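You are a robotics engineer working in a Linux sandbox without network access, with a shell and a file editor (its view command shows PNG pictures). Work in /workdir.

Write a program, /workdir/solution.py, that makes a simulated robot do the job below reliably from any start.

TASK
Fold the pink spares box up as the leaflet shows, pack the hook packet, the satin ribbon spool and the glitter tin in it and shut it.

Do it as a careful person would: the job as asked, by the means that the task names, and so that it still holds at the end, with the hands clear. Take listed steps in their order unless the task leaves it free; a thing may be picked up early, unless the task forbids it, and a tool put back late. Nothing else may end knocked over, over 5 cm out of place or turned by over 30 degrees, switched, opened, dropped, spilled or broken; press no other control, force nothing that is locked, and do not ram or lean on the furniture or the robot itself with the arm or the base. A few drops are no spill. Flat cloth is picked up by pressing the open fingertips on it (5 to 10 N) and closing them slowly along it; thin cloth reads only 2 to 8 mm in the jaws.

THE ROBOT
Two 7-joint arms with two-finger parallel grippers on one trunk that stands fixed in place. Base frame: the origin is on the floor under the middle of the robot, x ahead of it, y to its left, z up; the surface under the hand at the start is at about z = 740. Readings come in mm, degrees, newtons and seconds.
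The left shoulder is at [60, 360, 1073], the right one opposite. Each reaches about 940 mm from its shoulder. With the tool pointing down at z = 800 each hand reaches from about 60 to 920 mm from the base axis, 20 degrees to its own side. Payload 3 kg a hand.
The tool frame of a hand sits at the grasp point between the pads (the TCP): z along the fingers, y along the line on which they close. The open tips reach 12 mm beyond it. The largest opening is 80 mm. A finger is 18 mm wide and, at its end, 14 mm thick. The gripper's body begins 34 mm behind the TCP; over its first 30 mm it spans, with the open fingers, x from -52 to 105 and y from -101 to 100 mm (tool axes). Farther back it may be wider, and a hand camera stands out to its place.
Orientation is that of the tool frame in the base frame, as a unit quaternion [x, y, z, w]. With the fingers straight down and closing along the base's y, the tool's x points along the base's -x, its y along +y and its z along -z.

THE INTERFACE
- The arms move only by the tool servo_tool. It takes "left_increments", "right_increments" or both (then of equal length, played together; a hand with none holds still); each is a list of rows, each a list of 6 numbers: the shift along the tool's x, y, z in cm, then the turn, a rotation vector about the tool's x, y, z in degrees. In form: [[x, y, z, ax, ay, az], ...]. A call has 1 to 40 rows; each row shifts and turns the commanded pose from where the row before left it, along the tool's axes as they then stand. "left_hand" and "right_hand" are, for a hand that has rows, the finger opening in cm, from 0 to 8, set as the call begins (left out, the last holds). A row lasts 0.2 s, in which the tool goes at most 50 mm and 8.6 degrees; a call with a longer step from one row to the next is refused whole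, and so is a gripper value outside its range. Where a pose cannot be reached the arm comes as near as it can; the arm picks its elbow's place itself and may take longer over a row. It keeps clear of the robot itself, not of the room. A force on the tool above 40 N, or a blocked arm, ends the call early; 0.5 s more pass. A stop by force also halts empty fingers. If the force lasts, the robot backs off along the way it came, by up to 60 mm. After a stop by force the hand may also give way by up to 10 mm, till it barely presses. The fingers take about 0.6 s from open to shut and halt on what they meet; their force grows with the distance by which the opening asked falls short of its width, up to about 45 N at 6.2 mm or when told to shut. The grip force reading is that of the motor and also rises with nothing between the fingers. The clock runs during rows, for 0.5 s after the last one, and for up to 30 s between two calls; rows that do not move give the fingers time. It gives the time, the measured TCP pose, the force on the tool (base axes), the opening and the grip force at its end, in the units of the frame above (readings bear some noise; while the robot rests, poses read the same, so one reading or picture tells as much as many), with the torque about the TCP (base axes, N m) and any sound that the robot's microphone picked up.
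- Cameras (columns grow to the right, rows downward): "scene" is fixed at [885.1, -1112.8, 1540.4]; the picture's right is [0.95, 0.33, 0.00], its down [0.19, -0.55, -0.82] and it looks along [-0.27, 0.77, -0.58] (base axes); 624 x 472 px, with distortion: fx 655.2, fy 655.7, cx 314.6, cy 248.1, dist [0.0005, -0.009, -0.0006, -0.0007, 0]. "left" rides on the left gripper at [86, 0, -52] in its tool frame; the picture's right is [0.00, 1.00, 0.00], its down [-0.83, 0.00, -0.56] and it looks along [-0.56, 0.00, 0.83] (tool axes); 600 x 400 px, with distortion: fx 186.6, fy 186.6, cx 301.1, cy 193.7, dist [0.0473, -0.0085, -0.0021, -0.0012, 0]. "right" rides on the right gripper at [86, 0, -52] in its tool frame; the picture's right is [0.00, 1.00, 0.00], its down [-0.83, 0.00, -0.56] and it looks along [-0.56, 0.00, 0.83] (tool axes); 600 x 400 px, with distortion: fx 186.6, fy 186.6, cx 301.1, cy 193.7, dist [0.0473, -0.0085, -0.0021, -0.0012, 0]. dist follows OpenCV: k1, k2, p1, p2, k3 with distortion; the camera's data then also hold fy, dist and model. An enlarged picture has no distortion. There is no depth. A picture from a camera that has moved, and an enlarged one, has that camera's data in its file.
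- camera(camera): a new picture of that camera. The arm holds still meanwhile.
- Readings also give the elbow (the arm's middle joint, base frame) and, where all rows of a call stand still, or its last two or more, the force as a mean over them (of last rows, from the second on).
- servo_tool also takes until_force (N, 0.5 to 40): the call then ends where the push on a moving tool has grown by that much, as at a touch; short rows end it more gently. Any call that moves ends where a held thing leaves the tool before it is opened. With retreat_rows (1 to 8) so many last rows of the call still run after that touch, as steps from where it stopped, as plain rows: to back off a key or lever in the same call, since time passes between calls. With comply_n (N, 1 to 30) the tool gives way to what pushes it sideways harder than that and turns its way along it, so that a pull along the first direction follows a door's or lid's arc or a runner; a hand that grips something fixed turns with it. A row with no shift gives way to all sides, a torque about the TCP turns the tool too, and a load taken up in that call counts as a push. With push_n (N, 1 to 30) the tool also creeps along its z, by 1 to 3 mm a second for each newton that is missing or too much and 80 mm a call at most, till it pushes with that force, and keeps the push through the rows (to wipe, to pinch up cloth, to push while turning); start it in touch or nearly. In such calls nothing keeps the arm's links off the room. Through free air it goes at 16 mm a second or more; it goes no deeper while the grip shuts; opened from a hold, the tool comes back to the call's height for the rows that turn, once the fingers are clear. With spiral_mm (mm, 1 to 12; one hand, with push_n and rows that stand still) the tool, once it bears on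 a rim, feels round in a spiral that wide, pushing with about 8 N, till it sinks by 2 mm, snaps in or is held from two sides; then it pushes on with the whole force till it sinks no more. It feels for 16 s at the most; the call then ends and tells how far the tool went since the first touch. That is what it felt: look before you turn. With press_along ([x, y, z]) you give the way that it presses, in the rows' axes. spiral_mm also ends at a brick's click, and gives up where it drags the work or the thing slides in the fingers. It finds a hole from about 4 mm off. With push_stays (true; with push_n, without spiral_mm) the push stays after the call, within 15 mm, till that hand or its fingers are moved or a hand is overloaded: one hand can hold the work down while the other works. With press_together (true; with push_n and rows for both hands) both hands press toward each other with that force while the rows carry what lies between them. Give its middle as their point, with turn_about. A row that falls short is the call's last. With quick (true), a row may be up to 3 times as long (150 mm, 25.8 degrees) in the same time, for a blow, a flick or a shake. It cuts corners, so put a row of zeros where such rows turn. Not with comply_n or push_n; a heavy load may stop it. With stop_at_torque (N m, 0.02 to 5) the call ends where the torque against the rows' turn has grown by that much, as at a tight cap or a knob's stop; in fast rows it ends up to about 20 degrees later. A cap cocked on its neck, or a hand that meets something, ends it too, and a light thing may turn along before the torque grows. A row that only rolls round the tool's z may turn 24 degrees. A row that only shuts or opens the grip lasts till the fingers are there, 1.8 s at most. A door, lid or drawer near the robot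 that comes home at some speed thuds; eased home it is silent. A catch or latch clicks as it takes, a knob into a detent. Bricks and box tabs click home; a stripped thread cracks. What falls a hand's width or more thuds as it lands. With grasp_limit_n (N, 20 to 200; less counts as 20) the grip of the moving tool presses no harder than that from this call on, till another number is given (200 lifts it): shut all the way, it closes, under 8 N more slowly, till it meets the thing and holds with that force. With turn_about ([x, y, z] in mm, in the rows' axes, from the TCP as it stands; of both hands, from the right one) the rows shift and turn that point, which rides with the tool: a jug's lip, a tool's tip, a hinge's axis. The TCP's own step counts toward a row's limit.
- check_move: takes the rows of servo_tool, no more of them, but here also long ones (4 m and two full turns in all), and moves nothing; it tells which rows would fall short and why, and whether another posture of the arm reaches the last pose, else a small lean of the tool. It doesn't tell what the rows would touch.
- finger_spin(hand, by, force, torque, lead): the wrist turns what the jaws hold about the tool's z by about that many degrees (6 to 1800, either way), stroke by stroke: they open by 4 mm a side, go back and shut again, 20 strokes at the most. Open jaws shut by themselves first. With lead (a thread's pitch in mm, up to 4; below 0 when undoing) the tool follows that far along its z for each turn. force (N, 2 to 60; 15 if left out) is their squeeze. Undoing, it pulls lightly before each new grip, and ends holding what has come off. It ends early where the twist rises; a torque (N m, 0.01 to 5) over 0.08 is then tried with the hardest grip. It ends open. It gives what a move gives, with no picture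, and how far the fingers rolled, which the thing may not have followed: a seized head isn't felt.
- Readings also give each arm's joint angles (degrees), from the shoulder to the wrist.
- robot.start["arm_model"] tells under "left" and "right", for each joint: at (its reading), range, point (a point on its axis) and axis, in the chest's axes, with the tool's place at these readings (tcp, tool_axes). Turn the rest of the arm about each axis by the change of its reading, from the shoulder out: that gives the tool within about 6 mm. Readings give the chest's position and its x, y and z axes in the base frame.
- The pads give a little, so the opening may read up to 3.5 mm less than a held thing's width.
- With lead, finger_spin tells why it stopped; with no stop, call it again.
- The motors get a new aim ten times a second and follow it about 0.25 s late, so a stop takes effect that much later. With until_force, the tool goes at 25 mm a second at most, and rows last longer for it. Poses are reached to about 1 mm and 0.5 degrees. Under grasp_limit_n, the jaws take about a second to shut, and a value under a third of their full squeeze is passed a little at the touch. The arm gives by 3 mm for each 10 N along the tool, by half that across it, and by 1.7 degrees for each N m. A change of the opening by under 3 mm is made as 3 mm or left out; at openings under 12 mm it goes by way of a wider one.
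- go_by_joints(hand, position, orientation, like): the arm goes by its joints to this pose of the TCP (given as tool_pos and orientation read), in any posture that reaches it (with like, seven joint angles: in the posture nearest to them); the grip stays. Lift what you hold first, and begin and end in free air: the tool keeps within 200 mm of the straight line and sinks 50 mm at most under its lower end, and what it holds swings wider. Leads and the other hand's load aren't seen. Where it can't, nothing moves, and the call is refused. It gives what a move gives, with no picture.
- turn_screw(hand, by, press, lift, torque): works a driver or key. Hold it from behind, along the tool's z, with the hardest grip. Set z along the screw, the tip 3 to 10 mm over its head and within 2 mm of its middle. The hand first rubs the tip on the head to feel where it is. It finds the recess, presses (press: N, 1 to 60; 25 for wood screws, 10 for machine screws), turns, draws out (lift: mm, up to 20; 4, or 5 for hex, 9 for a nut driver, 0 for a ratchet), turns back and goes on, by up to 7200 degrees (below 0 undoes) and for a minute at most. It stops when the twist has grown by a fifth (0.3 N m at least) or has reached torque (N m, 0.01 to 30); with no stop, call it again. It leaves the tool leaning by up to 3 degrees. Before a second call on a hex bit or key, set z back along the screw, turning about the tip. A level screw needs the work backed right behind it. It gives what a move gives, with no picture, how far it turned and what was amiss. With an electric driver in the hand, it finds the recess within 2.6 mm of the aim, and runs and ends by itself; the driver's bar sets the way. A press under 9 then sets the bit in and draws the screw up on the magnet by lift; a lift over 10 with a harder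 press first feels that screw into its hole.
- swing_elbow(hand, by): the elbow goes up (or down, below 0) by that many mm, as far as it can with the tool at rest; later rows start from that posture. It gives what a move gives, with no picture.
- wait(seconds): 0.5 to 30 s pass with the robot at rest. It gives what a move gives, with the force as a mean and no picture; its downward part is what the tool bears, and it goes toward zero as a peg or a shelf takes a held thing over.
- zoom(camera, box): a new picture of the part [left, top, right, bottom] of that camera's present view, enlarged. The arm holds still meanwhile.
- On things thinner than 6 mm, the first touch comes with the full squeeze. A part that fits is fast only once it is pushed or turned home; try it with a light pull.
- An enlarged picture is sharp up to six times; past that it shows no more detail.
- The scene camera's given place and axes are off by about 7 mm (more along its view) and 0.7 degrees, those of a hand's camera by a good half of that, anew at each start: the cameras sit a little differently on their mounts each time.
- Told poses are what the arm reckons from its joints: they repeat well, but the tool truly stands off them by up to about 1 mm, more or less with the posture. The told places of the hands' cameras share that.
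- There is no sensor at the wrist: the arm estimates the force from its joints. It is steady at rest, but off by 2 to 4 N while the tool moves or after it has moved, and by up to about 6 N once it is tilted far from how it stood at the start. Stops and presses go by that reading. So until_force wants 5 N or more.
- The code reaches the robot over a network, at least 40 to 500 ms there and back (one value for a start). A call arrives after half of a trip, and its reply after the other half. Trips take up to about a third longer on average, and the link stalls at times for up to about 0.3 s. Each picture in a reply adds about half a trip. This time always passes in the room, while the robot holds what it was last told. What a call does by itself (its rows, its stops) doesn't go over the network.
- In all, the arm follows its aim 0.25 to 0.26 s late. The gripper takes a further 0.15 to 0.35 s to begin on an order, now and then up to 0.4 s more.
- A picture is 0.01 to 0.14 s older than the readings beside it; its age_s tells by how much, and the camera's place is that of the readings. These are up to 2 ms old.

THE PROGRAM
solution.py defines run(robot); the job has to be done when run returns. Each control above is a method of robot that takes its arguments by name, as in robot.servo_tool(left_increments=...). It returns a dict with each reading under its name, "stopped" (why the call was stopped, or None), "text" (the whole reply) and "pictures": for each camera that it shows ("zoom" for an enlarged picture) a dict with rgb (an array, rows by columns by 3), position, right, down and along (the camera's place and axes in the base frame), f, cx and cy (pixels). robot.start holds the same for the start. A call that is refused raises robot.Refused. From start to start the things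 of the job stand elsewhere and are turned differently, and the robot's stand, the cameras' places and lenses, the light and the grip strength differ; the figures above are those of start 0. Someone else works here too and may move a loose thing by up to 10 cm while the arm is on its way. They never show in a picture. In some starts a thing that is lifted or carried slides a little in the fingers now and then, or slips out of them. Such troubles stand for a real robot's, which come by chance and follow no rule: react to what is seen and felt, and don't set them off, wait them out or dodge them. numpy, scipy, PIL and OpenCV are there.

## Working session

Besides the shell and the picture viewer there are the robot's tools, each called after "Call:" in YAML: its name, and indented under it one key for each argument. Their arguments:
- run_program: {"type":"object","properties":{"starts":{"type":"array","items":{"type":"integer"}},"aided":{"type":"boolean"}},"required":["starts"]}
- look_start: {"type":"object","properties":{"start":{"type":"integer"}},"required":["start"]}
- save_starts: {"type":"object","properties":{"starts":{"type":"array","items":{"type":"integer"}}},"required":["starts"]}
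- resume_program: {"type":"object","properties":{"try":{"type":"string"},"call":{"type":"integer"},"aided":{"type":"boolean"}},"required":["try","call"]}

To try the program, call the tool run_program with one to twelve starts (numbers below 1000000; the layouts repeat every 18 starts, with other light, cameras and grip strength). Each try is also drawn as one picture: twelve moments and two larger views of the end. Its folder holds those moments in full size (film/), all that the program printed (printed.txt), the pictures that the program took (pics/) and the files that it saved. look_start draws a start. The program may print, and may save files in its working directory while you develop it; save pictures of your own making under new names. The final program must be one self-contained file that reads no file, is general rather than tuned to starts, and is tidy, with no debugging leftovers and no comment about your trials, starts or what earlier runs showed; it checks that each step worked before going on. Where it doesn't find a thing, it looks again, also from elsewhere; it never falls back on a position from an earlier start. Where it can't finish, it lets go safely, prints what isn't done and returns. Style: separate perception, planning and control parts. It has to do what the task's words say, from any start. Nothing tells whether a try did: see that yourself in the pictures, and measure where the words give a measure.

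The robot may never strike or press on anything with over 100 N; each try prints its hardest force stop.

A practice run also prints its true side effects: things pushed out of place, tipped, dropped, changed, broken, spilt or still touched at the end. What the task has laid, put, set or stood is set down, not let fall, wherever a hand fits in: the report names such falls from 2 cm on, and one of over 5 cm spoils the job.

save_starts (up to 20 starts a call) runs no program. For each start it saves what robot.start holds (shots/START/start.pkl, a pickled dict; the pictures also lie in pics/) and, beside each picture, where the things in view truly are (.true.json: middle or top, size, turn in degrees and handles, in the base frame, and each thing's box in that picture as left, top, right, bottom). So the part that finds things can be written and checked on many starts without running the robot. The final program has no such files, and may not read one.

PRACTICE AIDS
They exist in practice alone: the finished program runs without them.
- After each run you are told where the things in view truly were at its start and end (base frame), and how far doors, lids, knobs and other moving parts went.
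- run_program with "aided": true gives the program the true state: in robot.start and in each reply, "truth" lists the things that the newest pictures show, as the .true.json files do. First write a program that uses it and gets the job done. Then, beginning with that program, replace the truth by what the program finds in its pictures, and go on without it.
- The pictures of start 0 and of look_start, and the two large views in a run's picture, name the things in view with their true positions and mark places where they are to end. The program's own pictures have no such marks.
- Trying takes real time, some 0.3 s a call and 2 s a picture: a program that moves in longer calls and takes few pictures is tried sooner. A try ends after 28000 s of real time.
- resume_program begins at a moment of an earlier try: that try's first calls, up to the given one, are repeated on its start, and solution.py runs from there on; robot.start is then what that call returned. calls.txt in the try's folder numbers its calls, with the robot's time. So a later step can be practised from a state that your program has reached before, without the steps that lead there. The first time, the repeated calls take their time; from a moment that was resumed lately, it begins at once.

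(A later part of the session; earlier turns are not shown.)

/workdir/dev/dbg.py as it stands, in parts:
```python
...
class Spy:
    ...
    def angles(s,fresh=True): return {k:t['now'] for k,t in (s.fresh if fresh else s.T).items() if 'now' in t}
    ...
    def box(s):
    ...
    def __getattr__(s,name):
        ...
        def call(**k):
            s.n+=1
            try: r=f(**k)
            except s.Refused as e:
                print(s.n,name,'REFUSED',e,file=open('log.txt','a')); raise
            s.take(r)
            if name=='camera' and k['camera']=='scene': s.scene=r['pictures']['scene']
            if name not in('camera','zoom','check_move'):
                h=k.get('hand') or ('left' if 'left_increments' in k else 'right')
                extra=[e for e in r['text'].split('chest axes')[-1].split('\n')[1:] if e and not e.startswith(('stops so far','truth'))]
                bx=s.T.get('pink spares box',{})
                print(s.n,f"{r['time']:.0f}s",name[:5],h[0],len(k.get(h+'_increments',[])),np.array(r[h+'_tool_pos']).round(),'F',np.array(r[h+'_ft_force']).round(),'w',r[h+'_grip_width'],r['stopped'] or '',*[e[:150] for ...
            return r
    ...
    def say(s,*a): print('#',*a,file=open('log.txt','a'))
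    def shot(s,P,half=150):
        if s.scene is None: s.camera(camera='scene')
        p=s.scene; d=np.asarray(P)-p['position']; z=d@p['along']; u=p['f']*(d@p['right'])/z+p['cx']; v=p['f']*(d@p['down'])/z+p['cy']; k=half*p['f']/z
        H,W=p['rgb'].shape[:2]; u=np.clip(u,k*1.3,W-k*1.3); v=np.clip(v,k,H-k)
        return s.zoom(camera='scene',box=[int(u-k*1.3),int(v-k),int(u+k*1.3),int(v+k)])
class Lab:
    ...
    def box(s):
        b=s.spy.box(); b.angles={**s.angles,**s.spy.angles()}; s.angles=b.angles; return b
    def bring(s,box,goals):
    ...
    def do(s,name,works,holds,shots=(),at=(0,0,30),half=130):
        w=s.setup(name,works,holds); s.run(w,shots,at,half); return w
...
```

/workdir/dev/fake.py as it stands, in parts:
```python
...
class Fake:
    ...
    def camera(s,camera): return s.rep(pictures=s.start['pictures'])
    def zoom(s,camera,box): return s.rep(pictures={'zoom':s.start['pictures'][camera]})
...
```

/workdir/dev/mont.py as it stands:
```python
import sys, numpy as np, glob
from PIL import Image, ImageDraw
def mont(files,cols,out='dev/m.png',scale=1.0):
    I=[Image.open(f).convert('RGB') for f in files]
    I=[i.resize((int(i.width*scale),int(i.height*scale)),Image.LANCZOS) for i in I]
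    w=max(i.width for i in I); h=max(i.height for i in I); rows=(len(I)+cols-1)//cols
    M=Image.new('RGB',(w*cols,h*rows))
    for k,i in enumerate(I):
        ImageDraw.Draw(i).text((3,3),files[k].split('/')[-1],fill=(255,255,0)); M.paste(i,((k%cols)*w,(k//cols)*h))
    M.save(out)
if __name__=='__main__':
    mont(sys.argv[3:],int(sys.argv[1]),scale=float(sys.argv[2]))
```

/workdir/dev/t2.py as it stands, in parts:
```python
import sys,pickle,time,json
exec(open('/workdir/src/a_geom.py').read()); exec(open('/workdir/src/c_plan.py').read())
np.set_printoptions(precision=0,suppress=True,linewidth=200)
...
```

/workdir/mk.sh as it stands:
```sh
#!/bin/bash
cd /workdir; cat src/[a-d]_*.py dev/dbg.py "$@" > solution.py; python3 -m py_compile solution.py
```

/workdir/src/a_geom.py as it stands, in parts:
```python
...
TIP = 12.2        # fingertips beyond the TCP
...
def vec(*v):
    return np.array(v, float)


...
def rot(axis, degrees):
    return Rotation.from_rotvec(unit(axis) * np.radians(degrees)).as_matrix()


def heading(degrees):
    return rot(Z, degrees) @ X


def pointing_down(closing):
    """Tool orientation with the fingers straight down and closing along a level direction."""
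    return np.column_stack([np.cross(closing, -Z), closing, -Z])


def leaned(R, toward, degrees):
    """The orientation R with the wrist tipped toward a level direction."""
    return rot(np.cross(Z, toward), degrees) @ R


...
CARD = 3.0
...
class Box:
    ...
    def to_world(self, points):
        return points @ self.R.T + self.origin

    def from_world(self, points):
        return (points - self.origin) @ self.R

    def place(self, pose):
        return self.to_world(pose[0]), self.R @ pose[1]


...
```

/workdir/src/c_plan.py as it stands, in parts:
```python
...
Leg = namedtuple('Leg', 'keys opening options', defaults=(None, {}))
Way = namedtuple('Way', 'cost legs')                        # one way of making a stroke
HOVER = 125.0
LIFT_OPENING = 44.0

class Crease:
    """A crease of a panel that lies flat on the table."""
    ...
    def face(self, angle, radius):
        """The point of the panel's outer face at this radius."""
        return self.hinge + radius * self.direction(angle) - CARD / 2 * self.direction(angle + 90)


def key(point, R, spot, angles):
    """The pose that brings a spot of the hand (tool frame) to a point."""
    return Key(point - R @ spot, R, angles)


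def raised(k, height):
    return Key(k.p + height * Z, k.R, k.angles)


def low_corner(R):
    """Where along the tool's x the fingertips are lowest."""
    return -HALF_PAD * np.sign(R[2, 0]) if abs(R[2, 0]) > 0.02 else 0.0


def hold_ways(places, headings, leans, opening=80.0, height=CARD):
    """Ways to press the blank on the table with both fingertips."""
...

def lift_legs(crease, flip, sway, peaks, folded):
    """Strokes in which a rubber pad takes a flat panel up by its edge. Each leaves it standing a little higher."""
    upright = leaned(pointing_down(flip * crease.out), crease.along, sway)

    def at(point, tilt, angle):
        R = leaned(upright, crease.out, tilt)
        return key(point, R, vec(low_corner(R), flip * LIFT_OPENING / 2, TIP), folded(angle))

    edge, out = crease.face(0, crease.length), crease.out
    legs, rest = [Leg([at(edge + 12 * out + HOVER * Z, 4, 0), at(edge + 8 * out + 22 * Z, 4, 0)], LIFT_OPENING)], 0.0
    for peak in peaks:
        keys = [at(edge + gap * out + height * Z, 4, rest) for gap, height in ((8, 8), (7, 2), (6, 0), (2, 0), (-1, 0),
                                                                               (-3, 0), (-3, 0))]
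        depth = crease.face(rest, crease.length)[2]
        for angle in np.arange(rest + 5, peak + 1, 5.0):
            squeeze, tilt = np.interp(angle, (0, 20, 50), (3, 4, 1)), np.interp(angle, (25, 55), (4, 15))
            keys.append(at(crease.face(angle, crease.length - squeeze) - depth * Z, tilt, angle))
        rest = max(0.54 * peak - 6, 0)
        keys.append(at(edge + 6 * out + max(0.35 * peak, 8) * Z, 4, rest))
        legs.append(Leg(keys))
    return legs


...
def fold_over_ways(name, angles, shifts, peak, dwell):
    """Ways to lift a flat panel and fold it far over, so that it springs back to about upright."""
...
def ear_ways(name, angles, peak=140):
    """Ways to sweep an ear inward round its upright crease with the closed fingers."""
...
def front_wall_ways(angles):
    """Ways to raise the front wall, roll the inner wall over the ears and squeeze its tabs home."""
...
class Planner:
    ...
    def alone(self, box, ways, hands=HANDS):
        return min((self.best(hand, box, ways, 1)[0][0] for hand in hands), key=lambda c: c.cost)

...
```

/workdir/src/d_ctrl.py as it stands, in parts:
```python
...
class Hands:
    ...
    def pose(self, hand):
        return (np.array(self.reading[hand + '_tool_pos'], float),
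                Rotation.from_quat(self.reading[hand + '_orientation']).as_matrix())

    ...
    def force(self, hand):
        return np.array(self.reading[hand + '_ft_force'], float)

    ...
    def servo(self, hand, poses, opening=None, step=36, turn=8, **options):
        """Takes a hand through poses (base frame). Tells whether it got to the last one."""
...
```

```bash
cd /workdir; cut -c1-200 runs/020_start3/log.txt
```

```text
# side+ cost 1.6 gap 36 left 0.0 1.6 hold [-53.7 -20.   17.5] [-0.9  0.  -0.3]
1 3s servo r 9 [ 528. -256.  883.] F [-1.  0.  1.] w 80.0  | [546.0, -200.0, 741.0] 51.0  
2 5s servo r 7 [ 528. -255.  757.] F [-1. -1.  2.] w 80.0  | [546.0, -200.0, 741.0] 51.0  
3 6s servo r 4 [ 528. -255.  757.] F [-4. -1. 23.] w 80.0  | [546.0, -200.0, 741.0] 51.0  
4 9s servo l 9 [626. -90. 887.] F [ 1. -2.  1.] w 80.0  | [546.0, -200.0, 741.0] 51.0  
5 10s servo l 4 [626. -90. 887.] F [ 1. -1.  1.] w 44.0  | [546.0, -200.0, 741.0] 51.0  
# LEG FAILED 0
6 14s servo l 15 [ 622. -105.  761.] F [-0. -2.  1.] w 44.0  | [546.0, -200.0, 741.0] 51.0  
7 18s servo l 19 [ 622. -106.  773.] F [ 1. -2.  1.] w 44.0  | [546.0, -201.0, 741.0] 52.0  
8 22s servo l 14 [644. -78. 784.] F [ 0. -2. -0.] w 44.0  | [546.0, -201.0, 741.0] 52.0  
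9 23s servo l 3 [644. -77. 759.] F [ 2. -0.  0.] w 0.0  | [546.0, -201.0, 741.0] 52.0  
10 27s servo l 18 [ 592. -141.  778.] F [ 0. -2.  1.] w 0.0  | [546.0, -201.0, 741.0] 52.0  
11 40s wait r 0 [ 528. -255.  757.] F [-4. -3. 23.] w 80.0  | [546.0, -201.0, 741.0] 52.0  
13 42s servo l 9 [ 618. -109.  878.] F [-0. -2.  0.] w 0.0  | [546.0, -201.0, 741.0] 52.0  
# side- cost 1.7 gap 28 right 0.6 0.5 hold [51.3 20.  16.6] [ 1.  -0.  -0.2]
14 45s servo r 5 [ 528. -255.  874.] F [-1. -1. -0.] w 80.0  | [546.0, -201.0, 742.0] 52.0  
15 47s go_by l 0 [ 592.   31. 1004.] F [ 1. -1.  2.] w 0.0  | [546.0, -201.0, 742.0] 52.0  
16 50s servo l 7 [ 562. -148.  882.] F [ 1. -0.  1.] w 0.0  | [546.0, -201.0, 742.0] 52.0  
17 53s servo l 7 [ 562. -148.  757.] F [ 0. -0.  0.] w 79.8  | [546.0, -201.0, 741.0] 52.0  
18 54s servo l 4 [ 563. -149.  756.] F [-5.  4. 22.] w 80.0  | [546.0, -201.0, 741.0] 52.0  
19 57s servo r 9 [ 486. -317.  879.] F [-2.  1. -1.] w 80.0  | [547.0, -201.0, 741.0] 52.0  
20 58s servo r 4 [ 490. -314.  776.] F [-1. -2.  1.] w 44.0  | [547.0, -201.0, 741.0] 52.0  
21 61s servo r 12 [ 491. -312.  762.] F [ 1. -1.  0.] w 44.0  | [547.0, -201.0, 741.0] 52.0  
22 65s servo r 19 [ 492. -312.  773.] F [-1. -1.  0.] w 44.0  | [548.0, -201.0, 741.0] 52.0  side-=2
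23 69s servo r 14 [ 469. -341.  784.] F [1. 1. 0.] w 44.0  | [548.0, -201.0, 741.0] 52.0  side-=2
24 70s servo r 3 [ 469. -340.  759.] F [ 1. -1.  0.] w 0.0  | [548.0, -201.0, 741.0] 52.0  side-=2
25 74s servo r 18 [ 520. -275.  779.] F [ 1. -1.  1.] w 0.0  | [548.0, -201.0, 741.0] 52.0  side-=2
26 87s wait r 0 [ 520. -276.  779.] F [ 1. -1.  1.] w 0.0  | [548.0, -201.0, 741.0] 52.0  side-=2
28 90s servo r 9 [ 494. -308.  878.] F [-1. -2.  0.] w 0.0  | [548.0, -201.0, 741.0] 52.0  side-=2
# front ear- cost 0.0 gap 52 right 0.0 0.0 hold [-30.  150.   15.2] [0. 1. 0.]
29 92s servo l 5 [ 562. -148.  869.] F [ 1. -2.  2.] w 79.8  | [547.0, -200.0, 741.0] 52.0  side-=2
30 94s go_by l 0 [507.  37. 983.] F [ 1. -1. -0.] w 79.8  | [547.0, -200.0, 741.0] 52.0  side-=2
31 96s servo l 7 [ 412. -131.  880.] F [ 0. -0. -0.] w 79.8  | [547.0, -200.0, 741.0] 52.0  side-=2
32 98s servo l 7 [ 412. -132.  756.] F [-1. -2.  0.] w 79.8  | [547.0, -201.0, 742.0] 52.0  side-=2
33 100s servo l 4 [ 413. -133.  755.] F [-5.  4. 21.] w 79.8  | [548.0, -201.0, 742.0] 52.0  side-=2
34 103s servo r 13 [ 557. -354.  905.] F [ 0. -1. -0.] w 0.0  | [548.0, -201.0, 742.0] 52.0  side-=2
35 104s servo r 5 [ 558. -354.  780.] F [-1. -1.  1.] w 0.0  | [548.0, -201.0, 742.0] 52.0  side-=2
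36 108s servo r 15 [ 511. -313.  780.] F [-1. -1. -0.] w 0.0  | [548.0, -201.0, 742.0] 52.0  side-=2
37 110s wait r 0 [ 511. -313.  780.] F [-1. -2. -0.] w 0.0  | [548.0, -201.0, 742.0] 52.0  side-=2
39 113s servo r 8 [ 562. -353.  885.] F [-0. -1. -2.] w 0.0  | [548.0, -201.0, 742.0] 52.0  side-=2
# front ear+ cost -3.0 gap 36 right 0.0 -3.0 hold [-30.  150.   15.2] [0. 1. 0.]
40 116s servo r 7 [ 697. -176.  907.] F [-0. -2. -1.] w 0.0  | [548.0, -201.0, 742.0] 52.0  side-=2
41 117s servo r 5 [ 698. -176.  781.] F [-2. -3. -1.] w 0.0  | [548.0, -202.0, 742.0] 52.0  
42 121s servo r 15 [ 648. -138.  781.] F [-1. -2. -0.] w 0.0  | [548.0, -202.0, 742.0] 52.0  
43 122s wait r 0 [ 648. -139.  781.] F [-1. -2. -0.] w 0.0  | [548.0, -202.0, 742.0] 52.0  
45 125s servo r 8 [ 699. -179.  885.] F [-1. -2. -1.] w 0.0  | [548.0, -202.0, 742.0] 52.0  side-=2
# front cost 0.9 gap 38 right 0.9 0.0 hold [56.  92.  15.2] [-1.  0.  0.]
47 127s servo l 5 [ 412. -131.  869.] F [ 0. -0. -0.] w 79.8  | [548.0, -201.0, 742.0] 52.0  
48 130s servo r 9 [ 493. -301. 1090.] F [ 1. -2. -1.] w 0.0  | [548.0, -201.0, 742.0] 52.0  side-=2
49 132s servo l 8 [ 511. -102.  881.] F [ 0. -2.  0.] w 79.8  | [548.0, -201.0, 742.0] 52.0  side-=2
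50 134s servo l 7 [ 511. -101.  756.] F [ 1. -1. -0.] w 79.8  | [548.0, -201.0, 742.0] 52.0  side-=2
51 136s servo l 4 [ 512. -102.  755.] F [-4.  6. 22.] w 80.0  | [548.0, -202.0, 741.0] 52.0  side-=2
52 138s servo r 10 [ 677. -302.  880.] F [-0. -2. -1.] w 0.0  | [548.0, -202.0, 741.0] 52.0  
53 141s servo r 4 [ 677. -300.  793.] F [-2. -2.  1.] w 43.6 stopped in row 4 (right hand): the force on the tool passed its limit at 40 N (the readings are from after the stop); the commanded pose is
# LEG FAILED 0
54 142s servo r 13 [ 680. -298.  783.] F [-1.  0.  1.] w 43.6 stopped in row 3 (right hand): the force on the tool passed its limit at 40 N (the readings are from after the stop); the commanded pose i
# LEG FAILED 1
55 143s servo r 14 [ 680. -298.  781.] F [-1. -0.  0.] w 43.6 stopped in row 3 (right hand): the force on the tool passed its limit at 40 N (the readings are from after the stop); the commanded pose i
# LEG FAILED 2
56 144s servo r 18 [ 670. -300.  756.] F [-0.  0.  1.] w 43.6 stopped in row 4 (right hand): the force on the tool passed its limit at 40 N (the readings are from after the stop); the commanded pose i
# LEG FAILED 3
58 149s servo r 19 [ 579. -271.  780.] F [ 0. -2. -0.] w 49.6  | [554.0, -206.0, 741.0] 51.0  side-=3
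60 150s servo r 4 [ 576. -269.  778.] F [ 1. -2. -0.] w 37.6  | [554.0, -206.0, 741.0] 51.0  side-=3
62 152s servo r 4 [ 576. -269.  774.] F [-1. -2.  0.] w 23.6  | [554.0, -206.0, 741.0] 51.0  side-=3
64 153s servo r 4 [ 576. -269.  774.] F [-1. -2.  0.] w 0.0  | [554.0, -206.0, 741.0] 51.0  side-=3
66 155s servo r 4 [ 576. -269.  774.] F [-1. -2.  0.] w 34.0  | [554.0, -206.0, 741.0] 51.0  side-=3
67 157s servo r 5 [ 576. -269.  899.] F [ 0. -2. -2.] w 34.0  | [554.0, -206.0, 741.0] 51.0  
```

View /workdir/runs/020_start3/film.png

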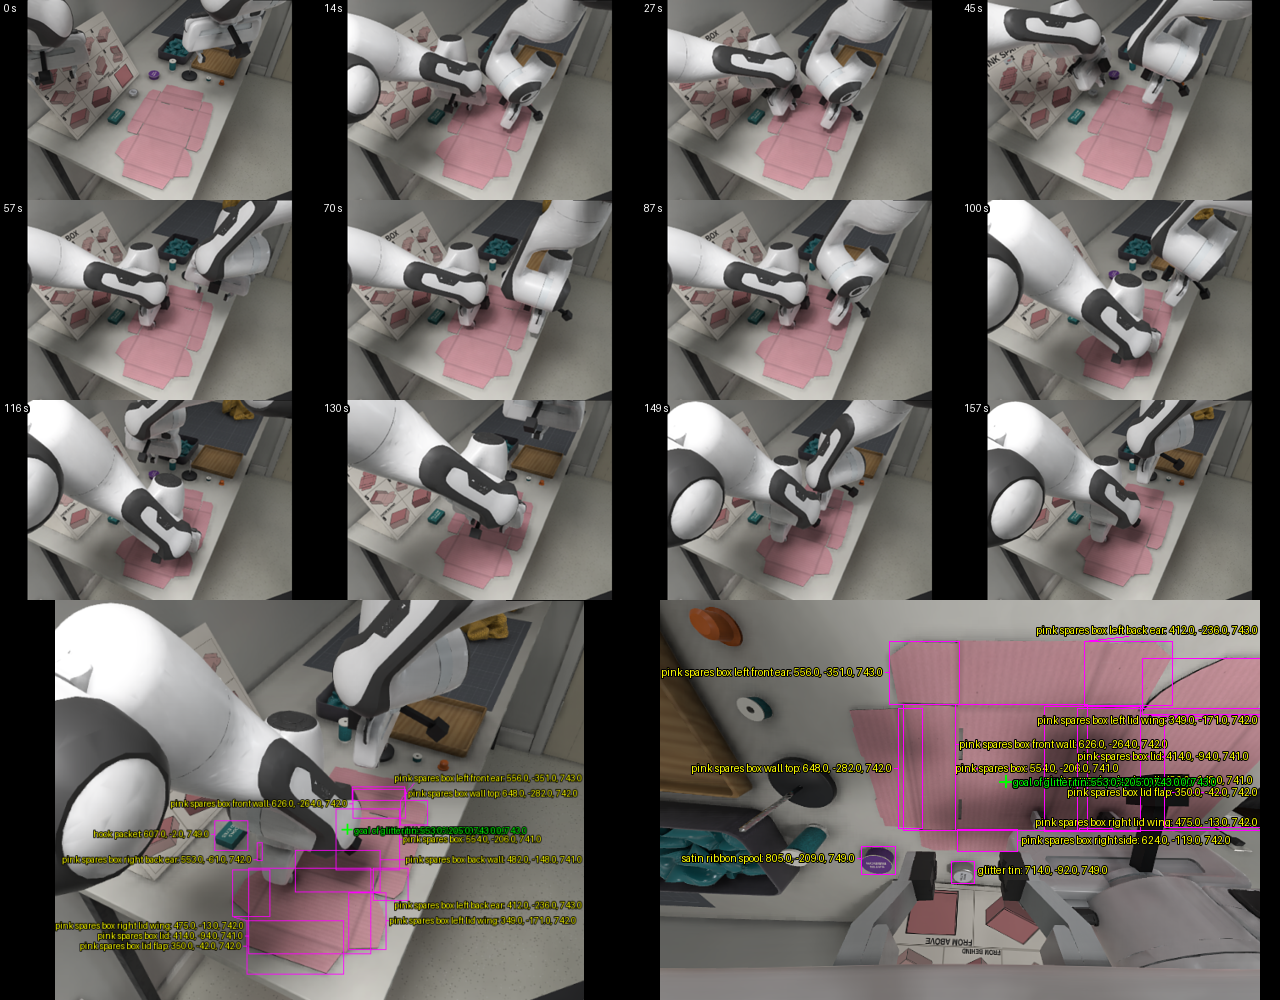

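```bash
cd /workdir; python3 - <<'E'
s=open('dev/dbg.py').read()
s=s.replace("r['stopped'] or '',*[e[:150] for e in extra]","(r['stopped'] or '')[:70],*[e[:150] for e in extra if e[:20]!=(r['stopped'] or '')[:20]],*[str(v)[:120] for kk,v in r.items() if 'out of reach' in kk]").replace("np.array(r[h+'_tool_pos']).round()","np.array(r[h+'_tool_pos'])")
open('dev/dbg.py','w').write(s)
E
cat > dev/x2.py <<'E'
def run(robot):
    L=Lab(robot); H=L.H; S=L.spy; h='right'
    S.camera(camera='right'); S.camera(camera='scene'); box=L.box(); S.say(box.origin,box.yaw)
    c=Crease('side-',0); 
    R0=box.R.T@H.pose(h)[1]; flip=np.sign(R0[:,1]@c.out)
    def at(r,z,tilt,w):
        R=leaned(pointing_down(flip*c.out),c.out,tilt); return box.place(key(vec(-r,-25,z),R,vec(0,flip*w/2,TIP),None))
    def st(w):
        p,R=H.pose(h); S.say('pad',box.from_world(p+R@vec(0,flip*w/2,TIP)),'F',box.R.T@H.force(h),S.angles().get('side-'),S.T['pink spares box']['centre'])
    w=44
    H.servo(h,[at(145,8,4,w),at(144,2,4,w),at(143,0,4,w),at(143,0,4,w)],w); st(w)
    for r,z in((139,0),(137,0),(135,0),(133,0),(133,2),(133,4),(133,8),(132,14)):
        H.servo(h,[at(r,z,4,w)]*2); st(w)
        if r==135: S.zoom(camera='right',box=[120,200,480,400])
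E
./mk.sh dev/x2.py
```

```text
(no output)
```

Call:
resume_program:
  try: "020_start3"
  call: 20
  aided: true

```text
start 3: the program ran to its end; ended at 67 s after 12 calls; force stops 0; side effects: spares box is still touched; spares box back is still touched; picture: runs/021_start3/film.png
truly, at the start (base frame, mm): pink spares box middle [546.0, -200.0, 741.0], turned 51.0 degrees; hook packet middle [607.0, -2.0, 749.0], turned 135.0 degrees; pink spares box inside top [545.0, -199.0, 743.0], turned 51.0 degrees; satin ribbon spool middle [805.0, -209.0, 749.0], turned -39.0 degrees; glitter tin middle [714.0, -92.0, 749.0], turned 47.0 degrees; box leaflet middle [759.0, 66.0, 873.0], turned -45.0 degrees; pink spares box left side middle [476.0, -288.0, 741.0], turned to -0.0 degrees (shut 90.0, open 0.0); pink spares box right lid wing middle [467.0, -8.0, 741.0], turned to 0.0 degrees (shut 90.0, open 0.0); pink spares box left back ear middle [405.0, -231.0, 741.0], turned to 0.0 degrees (shut 90.0, open 0.0); pink spares box left front ear middle [549.0, -346.0, 741.0], turned to -0.0 degrees (shut 90.0, open 0.0); pink spares box right back ear middle [544.0, -55.0, 741.0], turned to 0.0 degrees (shut 90.0, open 0.0); pink spares box back wall middle [474.0, -143.0, 741.0], turned to -0.0 degrees (shut 90.0, open 0.0); pink spares box front wall middle [618.0, -258.0, 741.0], turned to -0.0 degrees (shut 90.0, open 0.0); pink spares box left lid wing middle [341.0, -165.0, 741.0], turned to 0.0 degrees (shut 90.0, open 0.0); pink spares box wall top middle [641.0, -276.0, 741.0], turned to -0.0 degrees (shut 90.0, open 0.0); pink spares box lid middle [406.0, -88.0, 741.0], turned to -0.0 degrees (shut 90.0, open 0.0)
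truly, at the end (base frame, mm): pink spares box middle [547.0, -201.0, 741.0], turned 52.0 degrees; hook packet middle [607.0, -2.0, 749.0], turned 135.0 degrees; pink spares box inside top [546.0, -200.0, 743.0], turned 52.0 degrees; satin ribbon spool middle [805.0, -209.0, 749.0], turned -39.0 degrees; glitter tin middle [714.0, -92.0, 749.0], turned 47.0 degrees; pink spares box left side middle [478.0, -289.0, 747.0], turned to 13.0 degrees (shut 90.0, open 0.0); pink spares box right side middle [617.0, -113.0, 742.0], turned to 0.6 degrees (shut 90.0, open 0.0); pink spares box left front ear middle [551.0, -346.0, 747.0], turned to 0.0 degrees (shut 90.0, open 0.0); pink spares box back wall middle [475.0, -144.0, 741.0], turned to 0.1 degrees (shut 90.0, open 0.0); pink spares box right back ear middle [545.0, -56.0, 742.0], turned to 0.1 degrees (shut 90.0, open 0.0); pink spares box left back ear middle [406.0, -232.0, 747.0], turned to 0.1 degrees (shut 90.0, open 0.0); pink spares box front wall middle [620.0, -258.0, 742.0], turned to 0.0 degrees (shut 90.0, open 0.0); pink spares box right front ear middle [689.0, -171.0, 742.0], turned to -0.0 degrees (shut 90.0, open 0.0); pink spares box wall top middle [642.0, -276.0, 742.0], turned to -0.0 degrees (shut 90.0, open 0.0); pink spares box lid middle [407.0, -90.0, 742.0], turned to -0.0 degrees (shut 90.0, open 0.0); pink spares box inner wall middle [665.0, -294.0, 742.0], turned to -0.0 degrees (shut 90.0, open 0.0)
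truly, parts that move: pink spares box left side turns from 90 (shut) to 0 (open) degrees: -0 at the start, -0 to 13 on the way, 13 at the end; pink spares box right lid wing turns from 90 (shut) to 0 (open) degrees: 0 at the start, 0 to 0 on the way, -0 at the end; pink spares box left back ear turns from 90 (shut) to 0 (open) degrees: 0 at the start, 0 to 0.1 on the way, 0.1 at the end; pink spares box left front ear turns from 90 (shut) to 0 (open) degrees: -0 at the start, -0 to -0 on the way, 0 at the end; pink spares box right back ear turns from 90 (shut) to 0 (open) degrees: 0 at the start, 0 to 0.1 on the way, 0.1 at the end; pink spares box back wall turns from 90 (shut) to 0 (open) degrees: -0 at the start, -0 to 0.1 on the way, 0.1 at the end; pink spares box front wall turns from 90 (shut) to 0 (open) degrees: -0 at the start, -0 to -0 on the way, 0 at the end; pink spares box left lid wing turns from 90 (shut) to 0 (open) degrees: 0 at the start, 0 to 0 on the way, 0 at the end
```

```bash
cd /workdir; grep '#' runs/021_start3/log.txt | cut -c1-200; python3 dev/mont.py 2 1 runs/021_start3/pics/*zoom.png
```

```text
# [ 546.7 -201.3  740. ] 51.596036847785264
# pad [-143.2  -25.1    1.1] F [-3.6 -1.6  2.8] 0.1 [547.0, -201.0, 741.0]
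# pad [-138.9  -25.     1.3] F [-3.9 -0.8  2.3] 0.1 [547.0, -201.0, 741.0]
# pad [-137.3  -25.     1.3] F [-5.  -1.2  3.2] 0.1 [547.0, -201.0, 741.0]
# pad [-136.9  -25.1    1.2] F [-8.4 -1.3  4.2] 0.0 [547.0, -201.0, 741.0]
# pad [-136.5  -25.1    1.2] F [-13.2  -0.6   5.4] -0.0 [547.0, -201.0, 741.0]
# pad [-136.5  -25.3    1.4] F [-10.8  -2.8   0.2] 0.3 [547.0, -201.0, 741.0]
# pad [-136.2  -25.4    3.3] F [-10.1  -2.2  -1.2] 2.6 [547.0, -201.0, 741.0]
# pad [-135.9  -25.5    6.6] F [-9.1 -1.7 -1.6] 6.2 [547.0, -201.0, 741.0]
# pad [-134.7  -25.5   12.6] F [-10.1  -2.5  -3.2] 13.0 [547.0, -201.0, 741.0]
```

```bash
cd /workdir; python3 - <<'E'
s=open('src/c_plan.py').read()
old=s[s.index("        keys = [at(edge + gap * out + height * Z, 4, rest)"):s.index("        rest = max(0.54 * peak - 6, 0)")]
new='''        keys = [at(edge + gap * out + height * Z, 4, rest)
                for gap, height in ((8, 8), (8, 2), (8, -1.5), (7, -1.5), (6, -1.5), (2, -1.5), (-2, -1.5), (-4.5, -1.5),
                                    (-4.5, -1.5), (-4.5, 0.5), (-4.5, 2.5))]
        depth = crease.face(rest, crease.length)[2]
        for angle in np.arange(rest + 6, peak + 2, 5.0):
            squeeze, tilt = np.interp(angle, (20, 50), (4.5, 1)), np.interp(angle, (25, 55), (4, 15))
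            keys.append(at(crease.face(angle, crease.length - squeeze) - depth * Z, tilt, angle))
'''
s=s.replace(old,new).replace("LIFT_OPENING = 44.0","LIFT_OPENING = 50.0")
s=s.replace('''def lift_legs(''','''def slide_ways(grip, shift, turn):
    """Ways to slide the blank over the table under two fingertips, by a shift and a turn about the grip."""
    ways = []
    for angle, lean in itertools.product(range(0, 360, 45), (0, 15, -15)):
        R = pointing_down(heading(angle))
        R = leaned(R, R[:, 0], lean)
        spot = vec(low_corner(R), 0, TIP)
        down = key(grip, R, spot, {})
        count = int(max(np.linalg.norm(shift) / 10, abs(turn) / 3)) + 2
        keys = [key(grip + share * shift - 3 * Z, rot(Z, share * turn) @ R, spot, {}) for share in np.linspace(0, 1, count)]
        ways.append(Way(abs(lean) / 15, [Leg([raised(down, h) for h in (HOVER, 22, 8, 2, -1, -3, -3)], 80.0), Leg(keys),
                                         Leg([raised(keys[-1], h) for h in (4, 12, HOVER)])]))
    return ways


def lift_legs(''')
open('src/c_plan.py','w').write(s)
E
cat > dev/x1.py <<'E'
def run(robot):
    L=Lab(robot); A=lambda: dict(L.box().angles)
    box=L.box(); w=L.P.alone(box,slide_ways(vec(0,20,CARD),vec(0,65,0),-5)); L.bring(box,[w]); L.run(w)
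    b2=L.box(); L.spy.say('slid',box.from_world(b2.origin),b2.yaw-box.yaw)
    for s,t in((1,'+'),(-1,'-')):
        L.do('side'+t,fold_over_ways('side'+t,A(),(0,25,-25),133,12),hold_ways([(-s*58,y) for y in(-20,0,20)],(90,270),(0,10,-10,20,-20)))
        if L.box().angles['side'+t]<50: return
    back=hold_ways([(x,y) for x in(-30,30) for y in(95,130)],range(0,360,90),(0,20,-20))
    for t in '-+':
        L.do('front ear'+t,ear_ways('front ear'+t,A()),back)
    L.spy.shot(L.box().to_world(vec(0,-50,30)),130)
    L.do('front',front_wall_ways(A()),hold_ways([(x,92) for x in(-56,56,0)],(90,270),(0,10,-10)),shots=(3,4,7,9),at=(0,-60,30))
E
./mk.sh dev/x1.py; python3 dev/fake.py 3
```

```text
Traceback (most recent call last):
  File "/workdir/dev/fake.py", line 33, in <module>
    f=Fake(int(sys.argv[1])); G['run'](f); print('ok',round(f.t),'s'); print(''.join(l for l in open('log.txt') if l[0]=='#'))
                              ~~~~~~~~^^^
  File "solution.py", line 733, in run
    if L.box().angles['side'+t]<50: return
       ~~~~~~~~~~~~~~^^^^^^^^^^
KeyError: 'side+'
```

Call:
run_program:
  starts: [3]
  aided: true

```text
start 3: the program ran to its end; ended at 59 s after 20 calls; force stops 0; side effects: spares box is still touched; spares box back is still touched; picture: runs/022_start3/film.png
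truly, at the start (base frame, mm): pink spares box middle [546.0, -200.0, 741.0], turned 51.0 degrees; hook packet middle [607.0, -2.0, 749.0], turned 135.0 degrees; pink spares box inside top [545.0, -199.0, 743.0], turned 51.0 degrees; satin ribbon spool middle [805.0, -209.0, 749.0], turned -39.0 degrees; glitter tin middle [714.0, -92.0, 749.0], turned 47.0 degrees; box leaflet middle [759.0, 66.0, 873.0], turned -45.0 degrees; pink spares box left side middle [476.0, -288.0, 741.0], turned to -0.0 degrees (shut 90.0, open 0.0); pink spares box right lid wing middle [467.0, -8.0, 741.0], turned to 0.0 degrees (shut 90.0, open 0.0); pink spares box left back ear middle [405.0, -231.0, 741.0], turned to 0.0 degrees (shut 90.0, open 0.0); pink spares box left front ear middle [549.0, -346.0, 741.0], turned to -0.0 degrees (shut 90.0, open 0.0); pink spares box right back ear middle [544.0, -55.0, 741.0], turned to 0.0 degrees (shut 90.0, open 0.0); pink spares box back wall middle [474.0, -143.0, 741.0], turned to -0.0 degrees (shut 90.0, open 0.0); pink spares box front wall middle [618.0, -258.0, 741.0], turned to -0.0 degrees (shut 90.0, open 0.0); pink spares box left lid wing middle [341.0, -165.0, 741.0], turned to 0.0 degrees (shut 90.0, open 0.0); pink spares box wall top middle [641.0, -276.0, 741.0], turned to -0.0 degrees (shut 90.0, open 0.0); pink spares box lid middle [406.0, -88.0, 741.0], turned to -0.0 degrees (shut 90.0, open 0.0)
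truly, at the end (base frame, mm): pink spares box middle [516.0, -175.0, 741.0], turned 50.0 degrees; hook packet middle [607.0, -2.0, 749.0], turned 135.0 degrees; pink spares box inside top [515.0, -174.0, 743.0], turned 50.0 degrees; satin ribbon spool middle [805.0, -209.0, 749.0], turned -39.0 degrees; glitter tin middle [714.0, -92.0, 749.0], turned 47.0 degrees; pink spares box left side middle [445.0, -262.0, 742.0], turned to 0.1 degrees (shut 90.0, open 0.0); pink spares box left back ear middle [374.0, -203.0, 742.0], turned to 0.2 degrees (shut 90.0, open 0.0); pink spares box back wall middle [445.0, -117.0, 741.0], turned to 0.1 degrees (shut 90.0, open 0.0); pink spares box left front ear middle [516.0, -321.0, 742.0], turned to 0.0 degrees (shut 90.0, open 0.0); pink spares box front wall middle [587.0, -234.0, 742.0], turned to -0.0 degrees (shut 90.0, open 0.0); pink spares box right side middle [588.0, -89.0, 742.0], turned to 1.2 degrees (shut 90.0, open 0.0); pink spares box right front ear middle [659.0, -148.0, 742.0], turned to -0.0 degrees (shut 90.0, open 0.0); pink spares box wall top middle [610.0, -253.0, 742.0], turned to -0.0 degrees (shut 90.0, open 0.0); pink spares box left lid wing middle [312.0, -137.0, 742.0], turned to 0.1 degrees (shut 90.0, open 0.0); pink spares box lid middle [378.0, -61.0, 742.0], turned to -0.1 degrees (shut 90.0, open 0.0); pink spares box right back ear middle [517.0, -31.0, 742.0], turned to 0.1 degrees (shut 90.0, open 0.0)
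truly, parts that move: pink spares box left side turns from 90 (shut) to 0 (open) degrees: -0 at the start, -0 to 0.1 on the way, 0.1 at the end; pink spares box right lid wing turns from 90 (shut) to 0 (open) degrees: 0 at the start, 0 to 0 on the way, 0 at the end; pink spares box left back ear turns from 90 (shut) to 0 (open) degrees: 0 at the start, 0 to 0.2 on the way, 0.2 at the end; pink spares box left front ear turns from 90 (shut) to 0 (open) degrees: -0 at the start, -0 to -0 on the way, 0 at the end; pink spares box right back ear turns from 90 (shut) to 0 (open) degrees: 0 at the start, 0 to 0.1 on the way, 0.1 at the end; pink spares box back wall turns from 90 (shut) to 0 (open) degrees: -0 at the start, -0 to 0.1 on the way, 0.1 at the end; pink spares box front wall turns from 90 (shut) to 0 (open) degrees: -0 at the start, -0 to -0 on the way, -0 at the end; pink spares box left lid wing turns from 90 (shut) to 0 (open) degrees: 0 at the start, 0 to 0.1 on the way, 0.1 at the end
```

```bash
cd /workdir; cut -c1-250 runs/022_start3/log.txt
```

```text
1 2s go_by l 0 [ 590.9   17.8 1004.6] F [-0. -0. -0.] w 80.0  | [546.0, -200.0, 741.0] 51.0  
2 5s servo l 8 [ 531.  -188.2  879.7] F [ 1. -1.  1.] w 80.0  | [546.0, -200.0, 741.0] 51.0  
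3 7s servo l 9 [ 530.4 -188.5  755.3] F [ 0. -0.  8.] w 80.0  | [547.0, -201.0, 741.0] 51.0  
4 9s servo l 8 [ 479.7 -147.7  755.2] F [ 2. -2.  7.] w 80.0  | [516.0, -177.0, 741.0] 50.0  
5 11s servo l 6 [ 479.5 -146.2  836.7] F [ 1. -1.  1.] w 80.0  row 5 (row 5: the arm would meet the other arm; short by 13.0 mm and 0.0 degrees) | [515.0, -176.0, 742.0] 50.0  
# LEG FAILED 2
# slid [ 0.1 39.4  0. ] -0.9974548184836607
# side+ cost 3.5 gap 19 left 0.6 0.0 hold [-58.   20.   15.2] [-1.  0.  0.]
6 14s go_by l 0 [ 493.3  299.9 1090.1] F [-0. -1. -0.] w 80.0  | [515.0, -176.0, 742.0] 50.0  
7 15s servo l 2 [ 493.3  299.5 1090.6] F [ 0. -2. -0.] w 80.0  | [515.0, -176.0, 742.0] 50.0  
8 17s servo r 6 [ 462.6 -207.4  880.2] F [-0. -2.  0.] w 80.0  | [515.0, -176.0, 742.0] 50.0  
9 19s servo r 7 [ 463.2 -207.7  755.5] F [-1. -1.  2.] w 80.0  | [515.0, -176.0, 742.0] 50.0  
10 20s servo r 4 [ 463.2 -207.7  755.2] F [-6. -4. 20.] w 80.0  | [515.0, -176.0, 741.0] 50.0  
11 22s go_by l 0 [ 616.7   71.1 1002.8] F [ 1. -0.  1.] w 80.0  | [515.0, -176.0, 741.0] 50.0  
12 24s servo l 7 [613.3 -96.  879.2] F [ 1. -0. -0.] w 80.0  | [516.0, -176.0, 741.0] 50.0  
13 26s servo l 4 [611.3 -98.7 776.9] F [1. 0. 0.] w 50.0  | [516.0, -176.0, 741.0] 50.0  
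14 30s servo l 16 [ 609.8 -100.7  762.3] F [ 0. -1.  0.] w 50.0  | [516.0, -176.0, 741.0] 50.0  
15 35s servo l 23 [ 610.  -100.3  773.6] F [ 1. -1.  2.] w 50.0  | [516.0, -176.0, 741.0] 50.0  side+=1
16 38s servo l 14 [634.8 -70.  784.2] F [ 0. -0.  0.] w 50.0  | [516.0, -176.0, 741.0] 50.0  side+=1
17 40s servo l 3 [635.1 -70.4 759.5] F [1. 0. 0.] w 0.0  | [516.0, -176.0, 741.0] 50.0  side+=1
18 44s servo l 18 [ 582.2 -133.8  777.8] F [ 0. -2.  1.] w 0.0  | [516.0, -176.0, 741.0] 50.0  side+=1
19 57s wait r 0 [ 464.4 -207.   755.1] F [-4. -3. 22.] w 80.0  | [516.0, -175.0, 741.0] 50.0  side+=1
20 59s servo l 9 [ 608.3 -102.5  878.3] F [-0. -2.  1.] w 0.0  | [516.0, -175.0, 741.0] 50.0  side+=1
```

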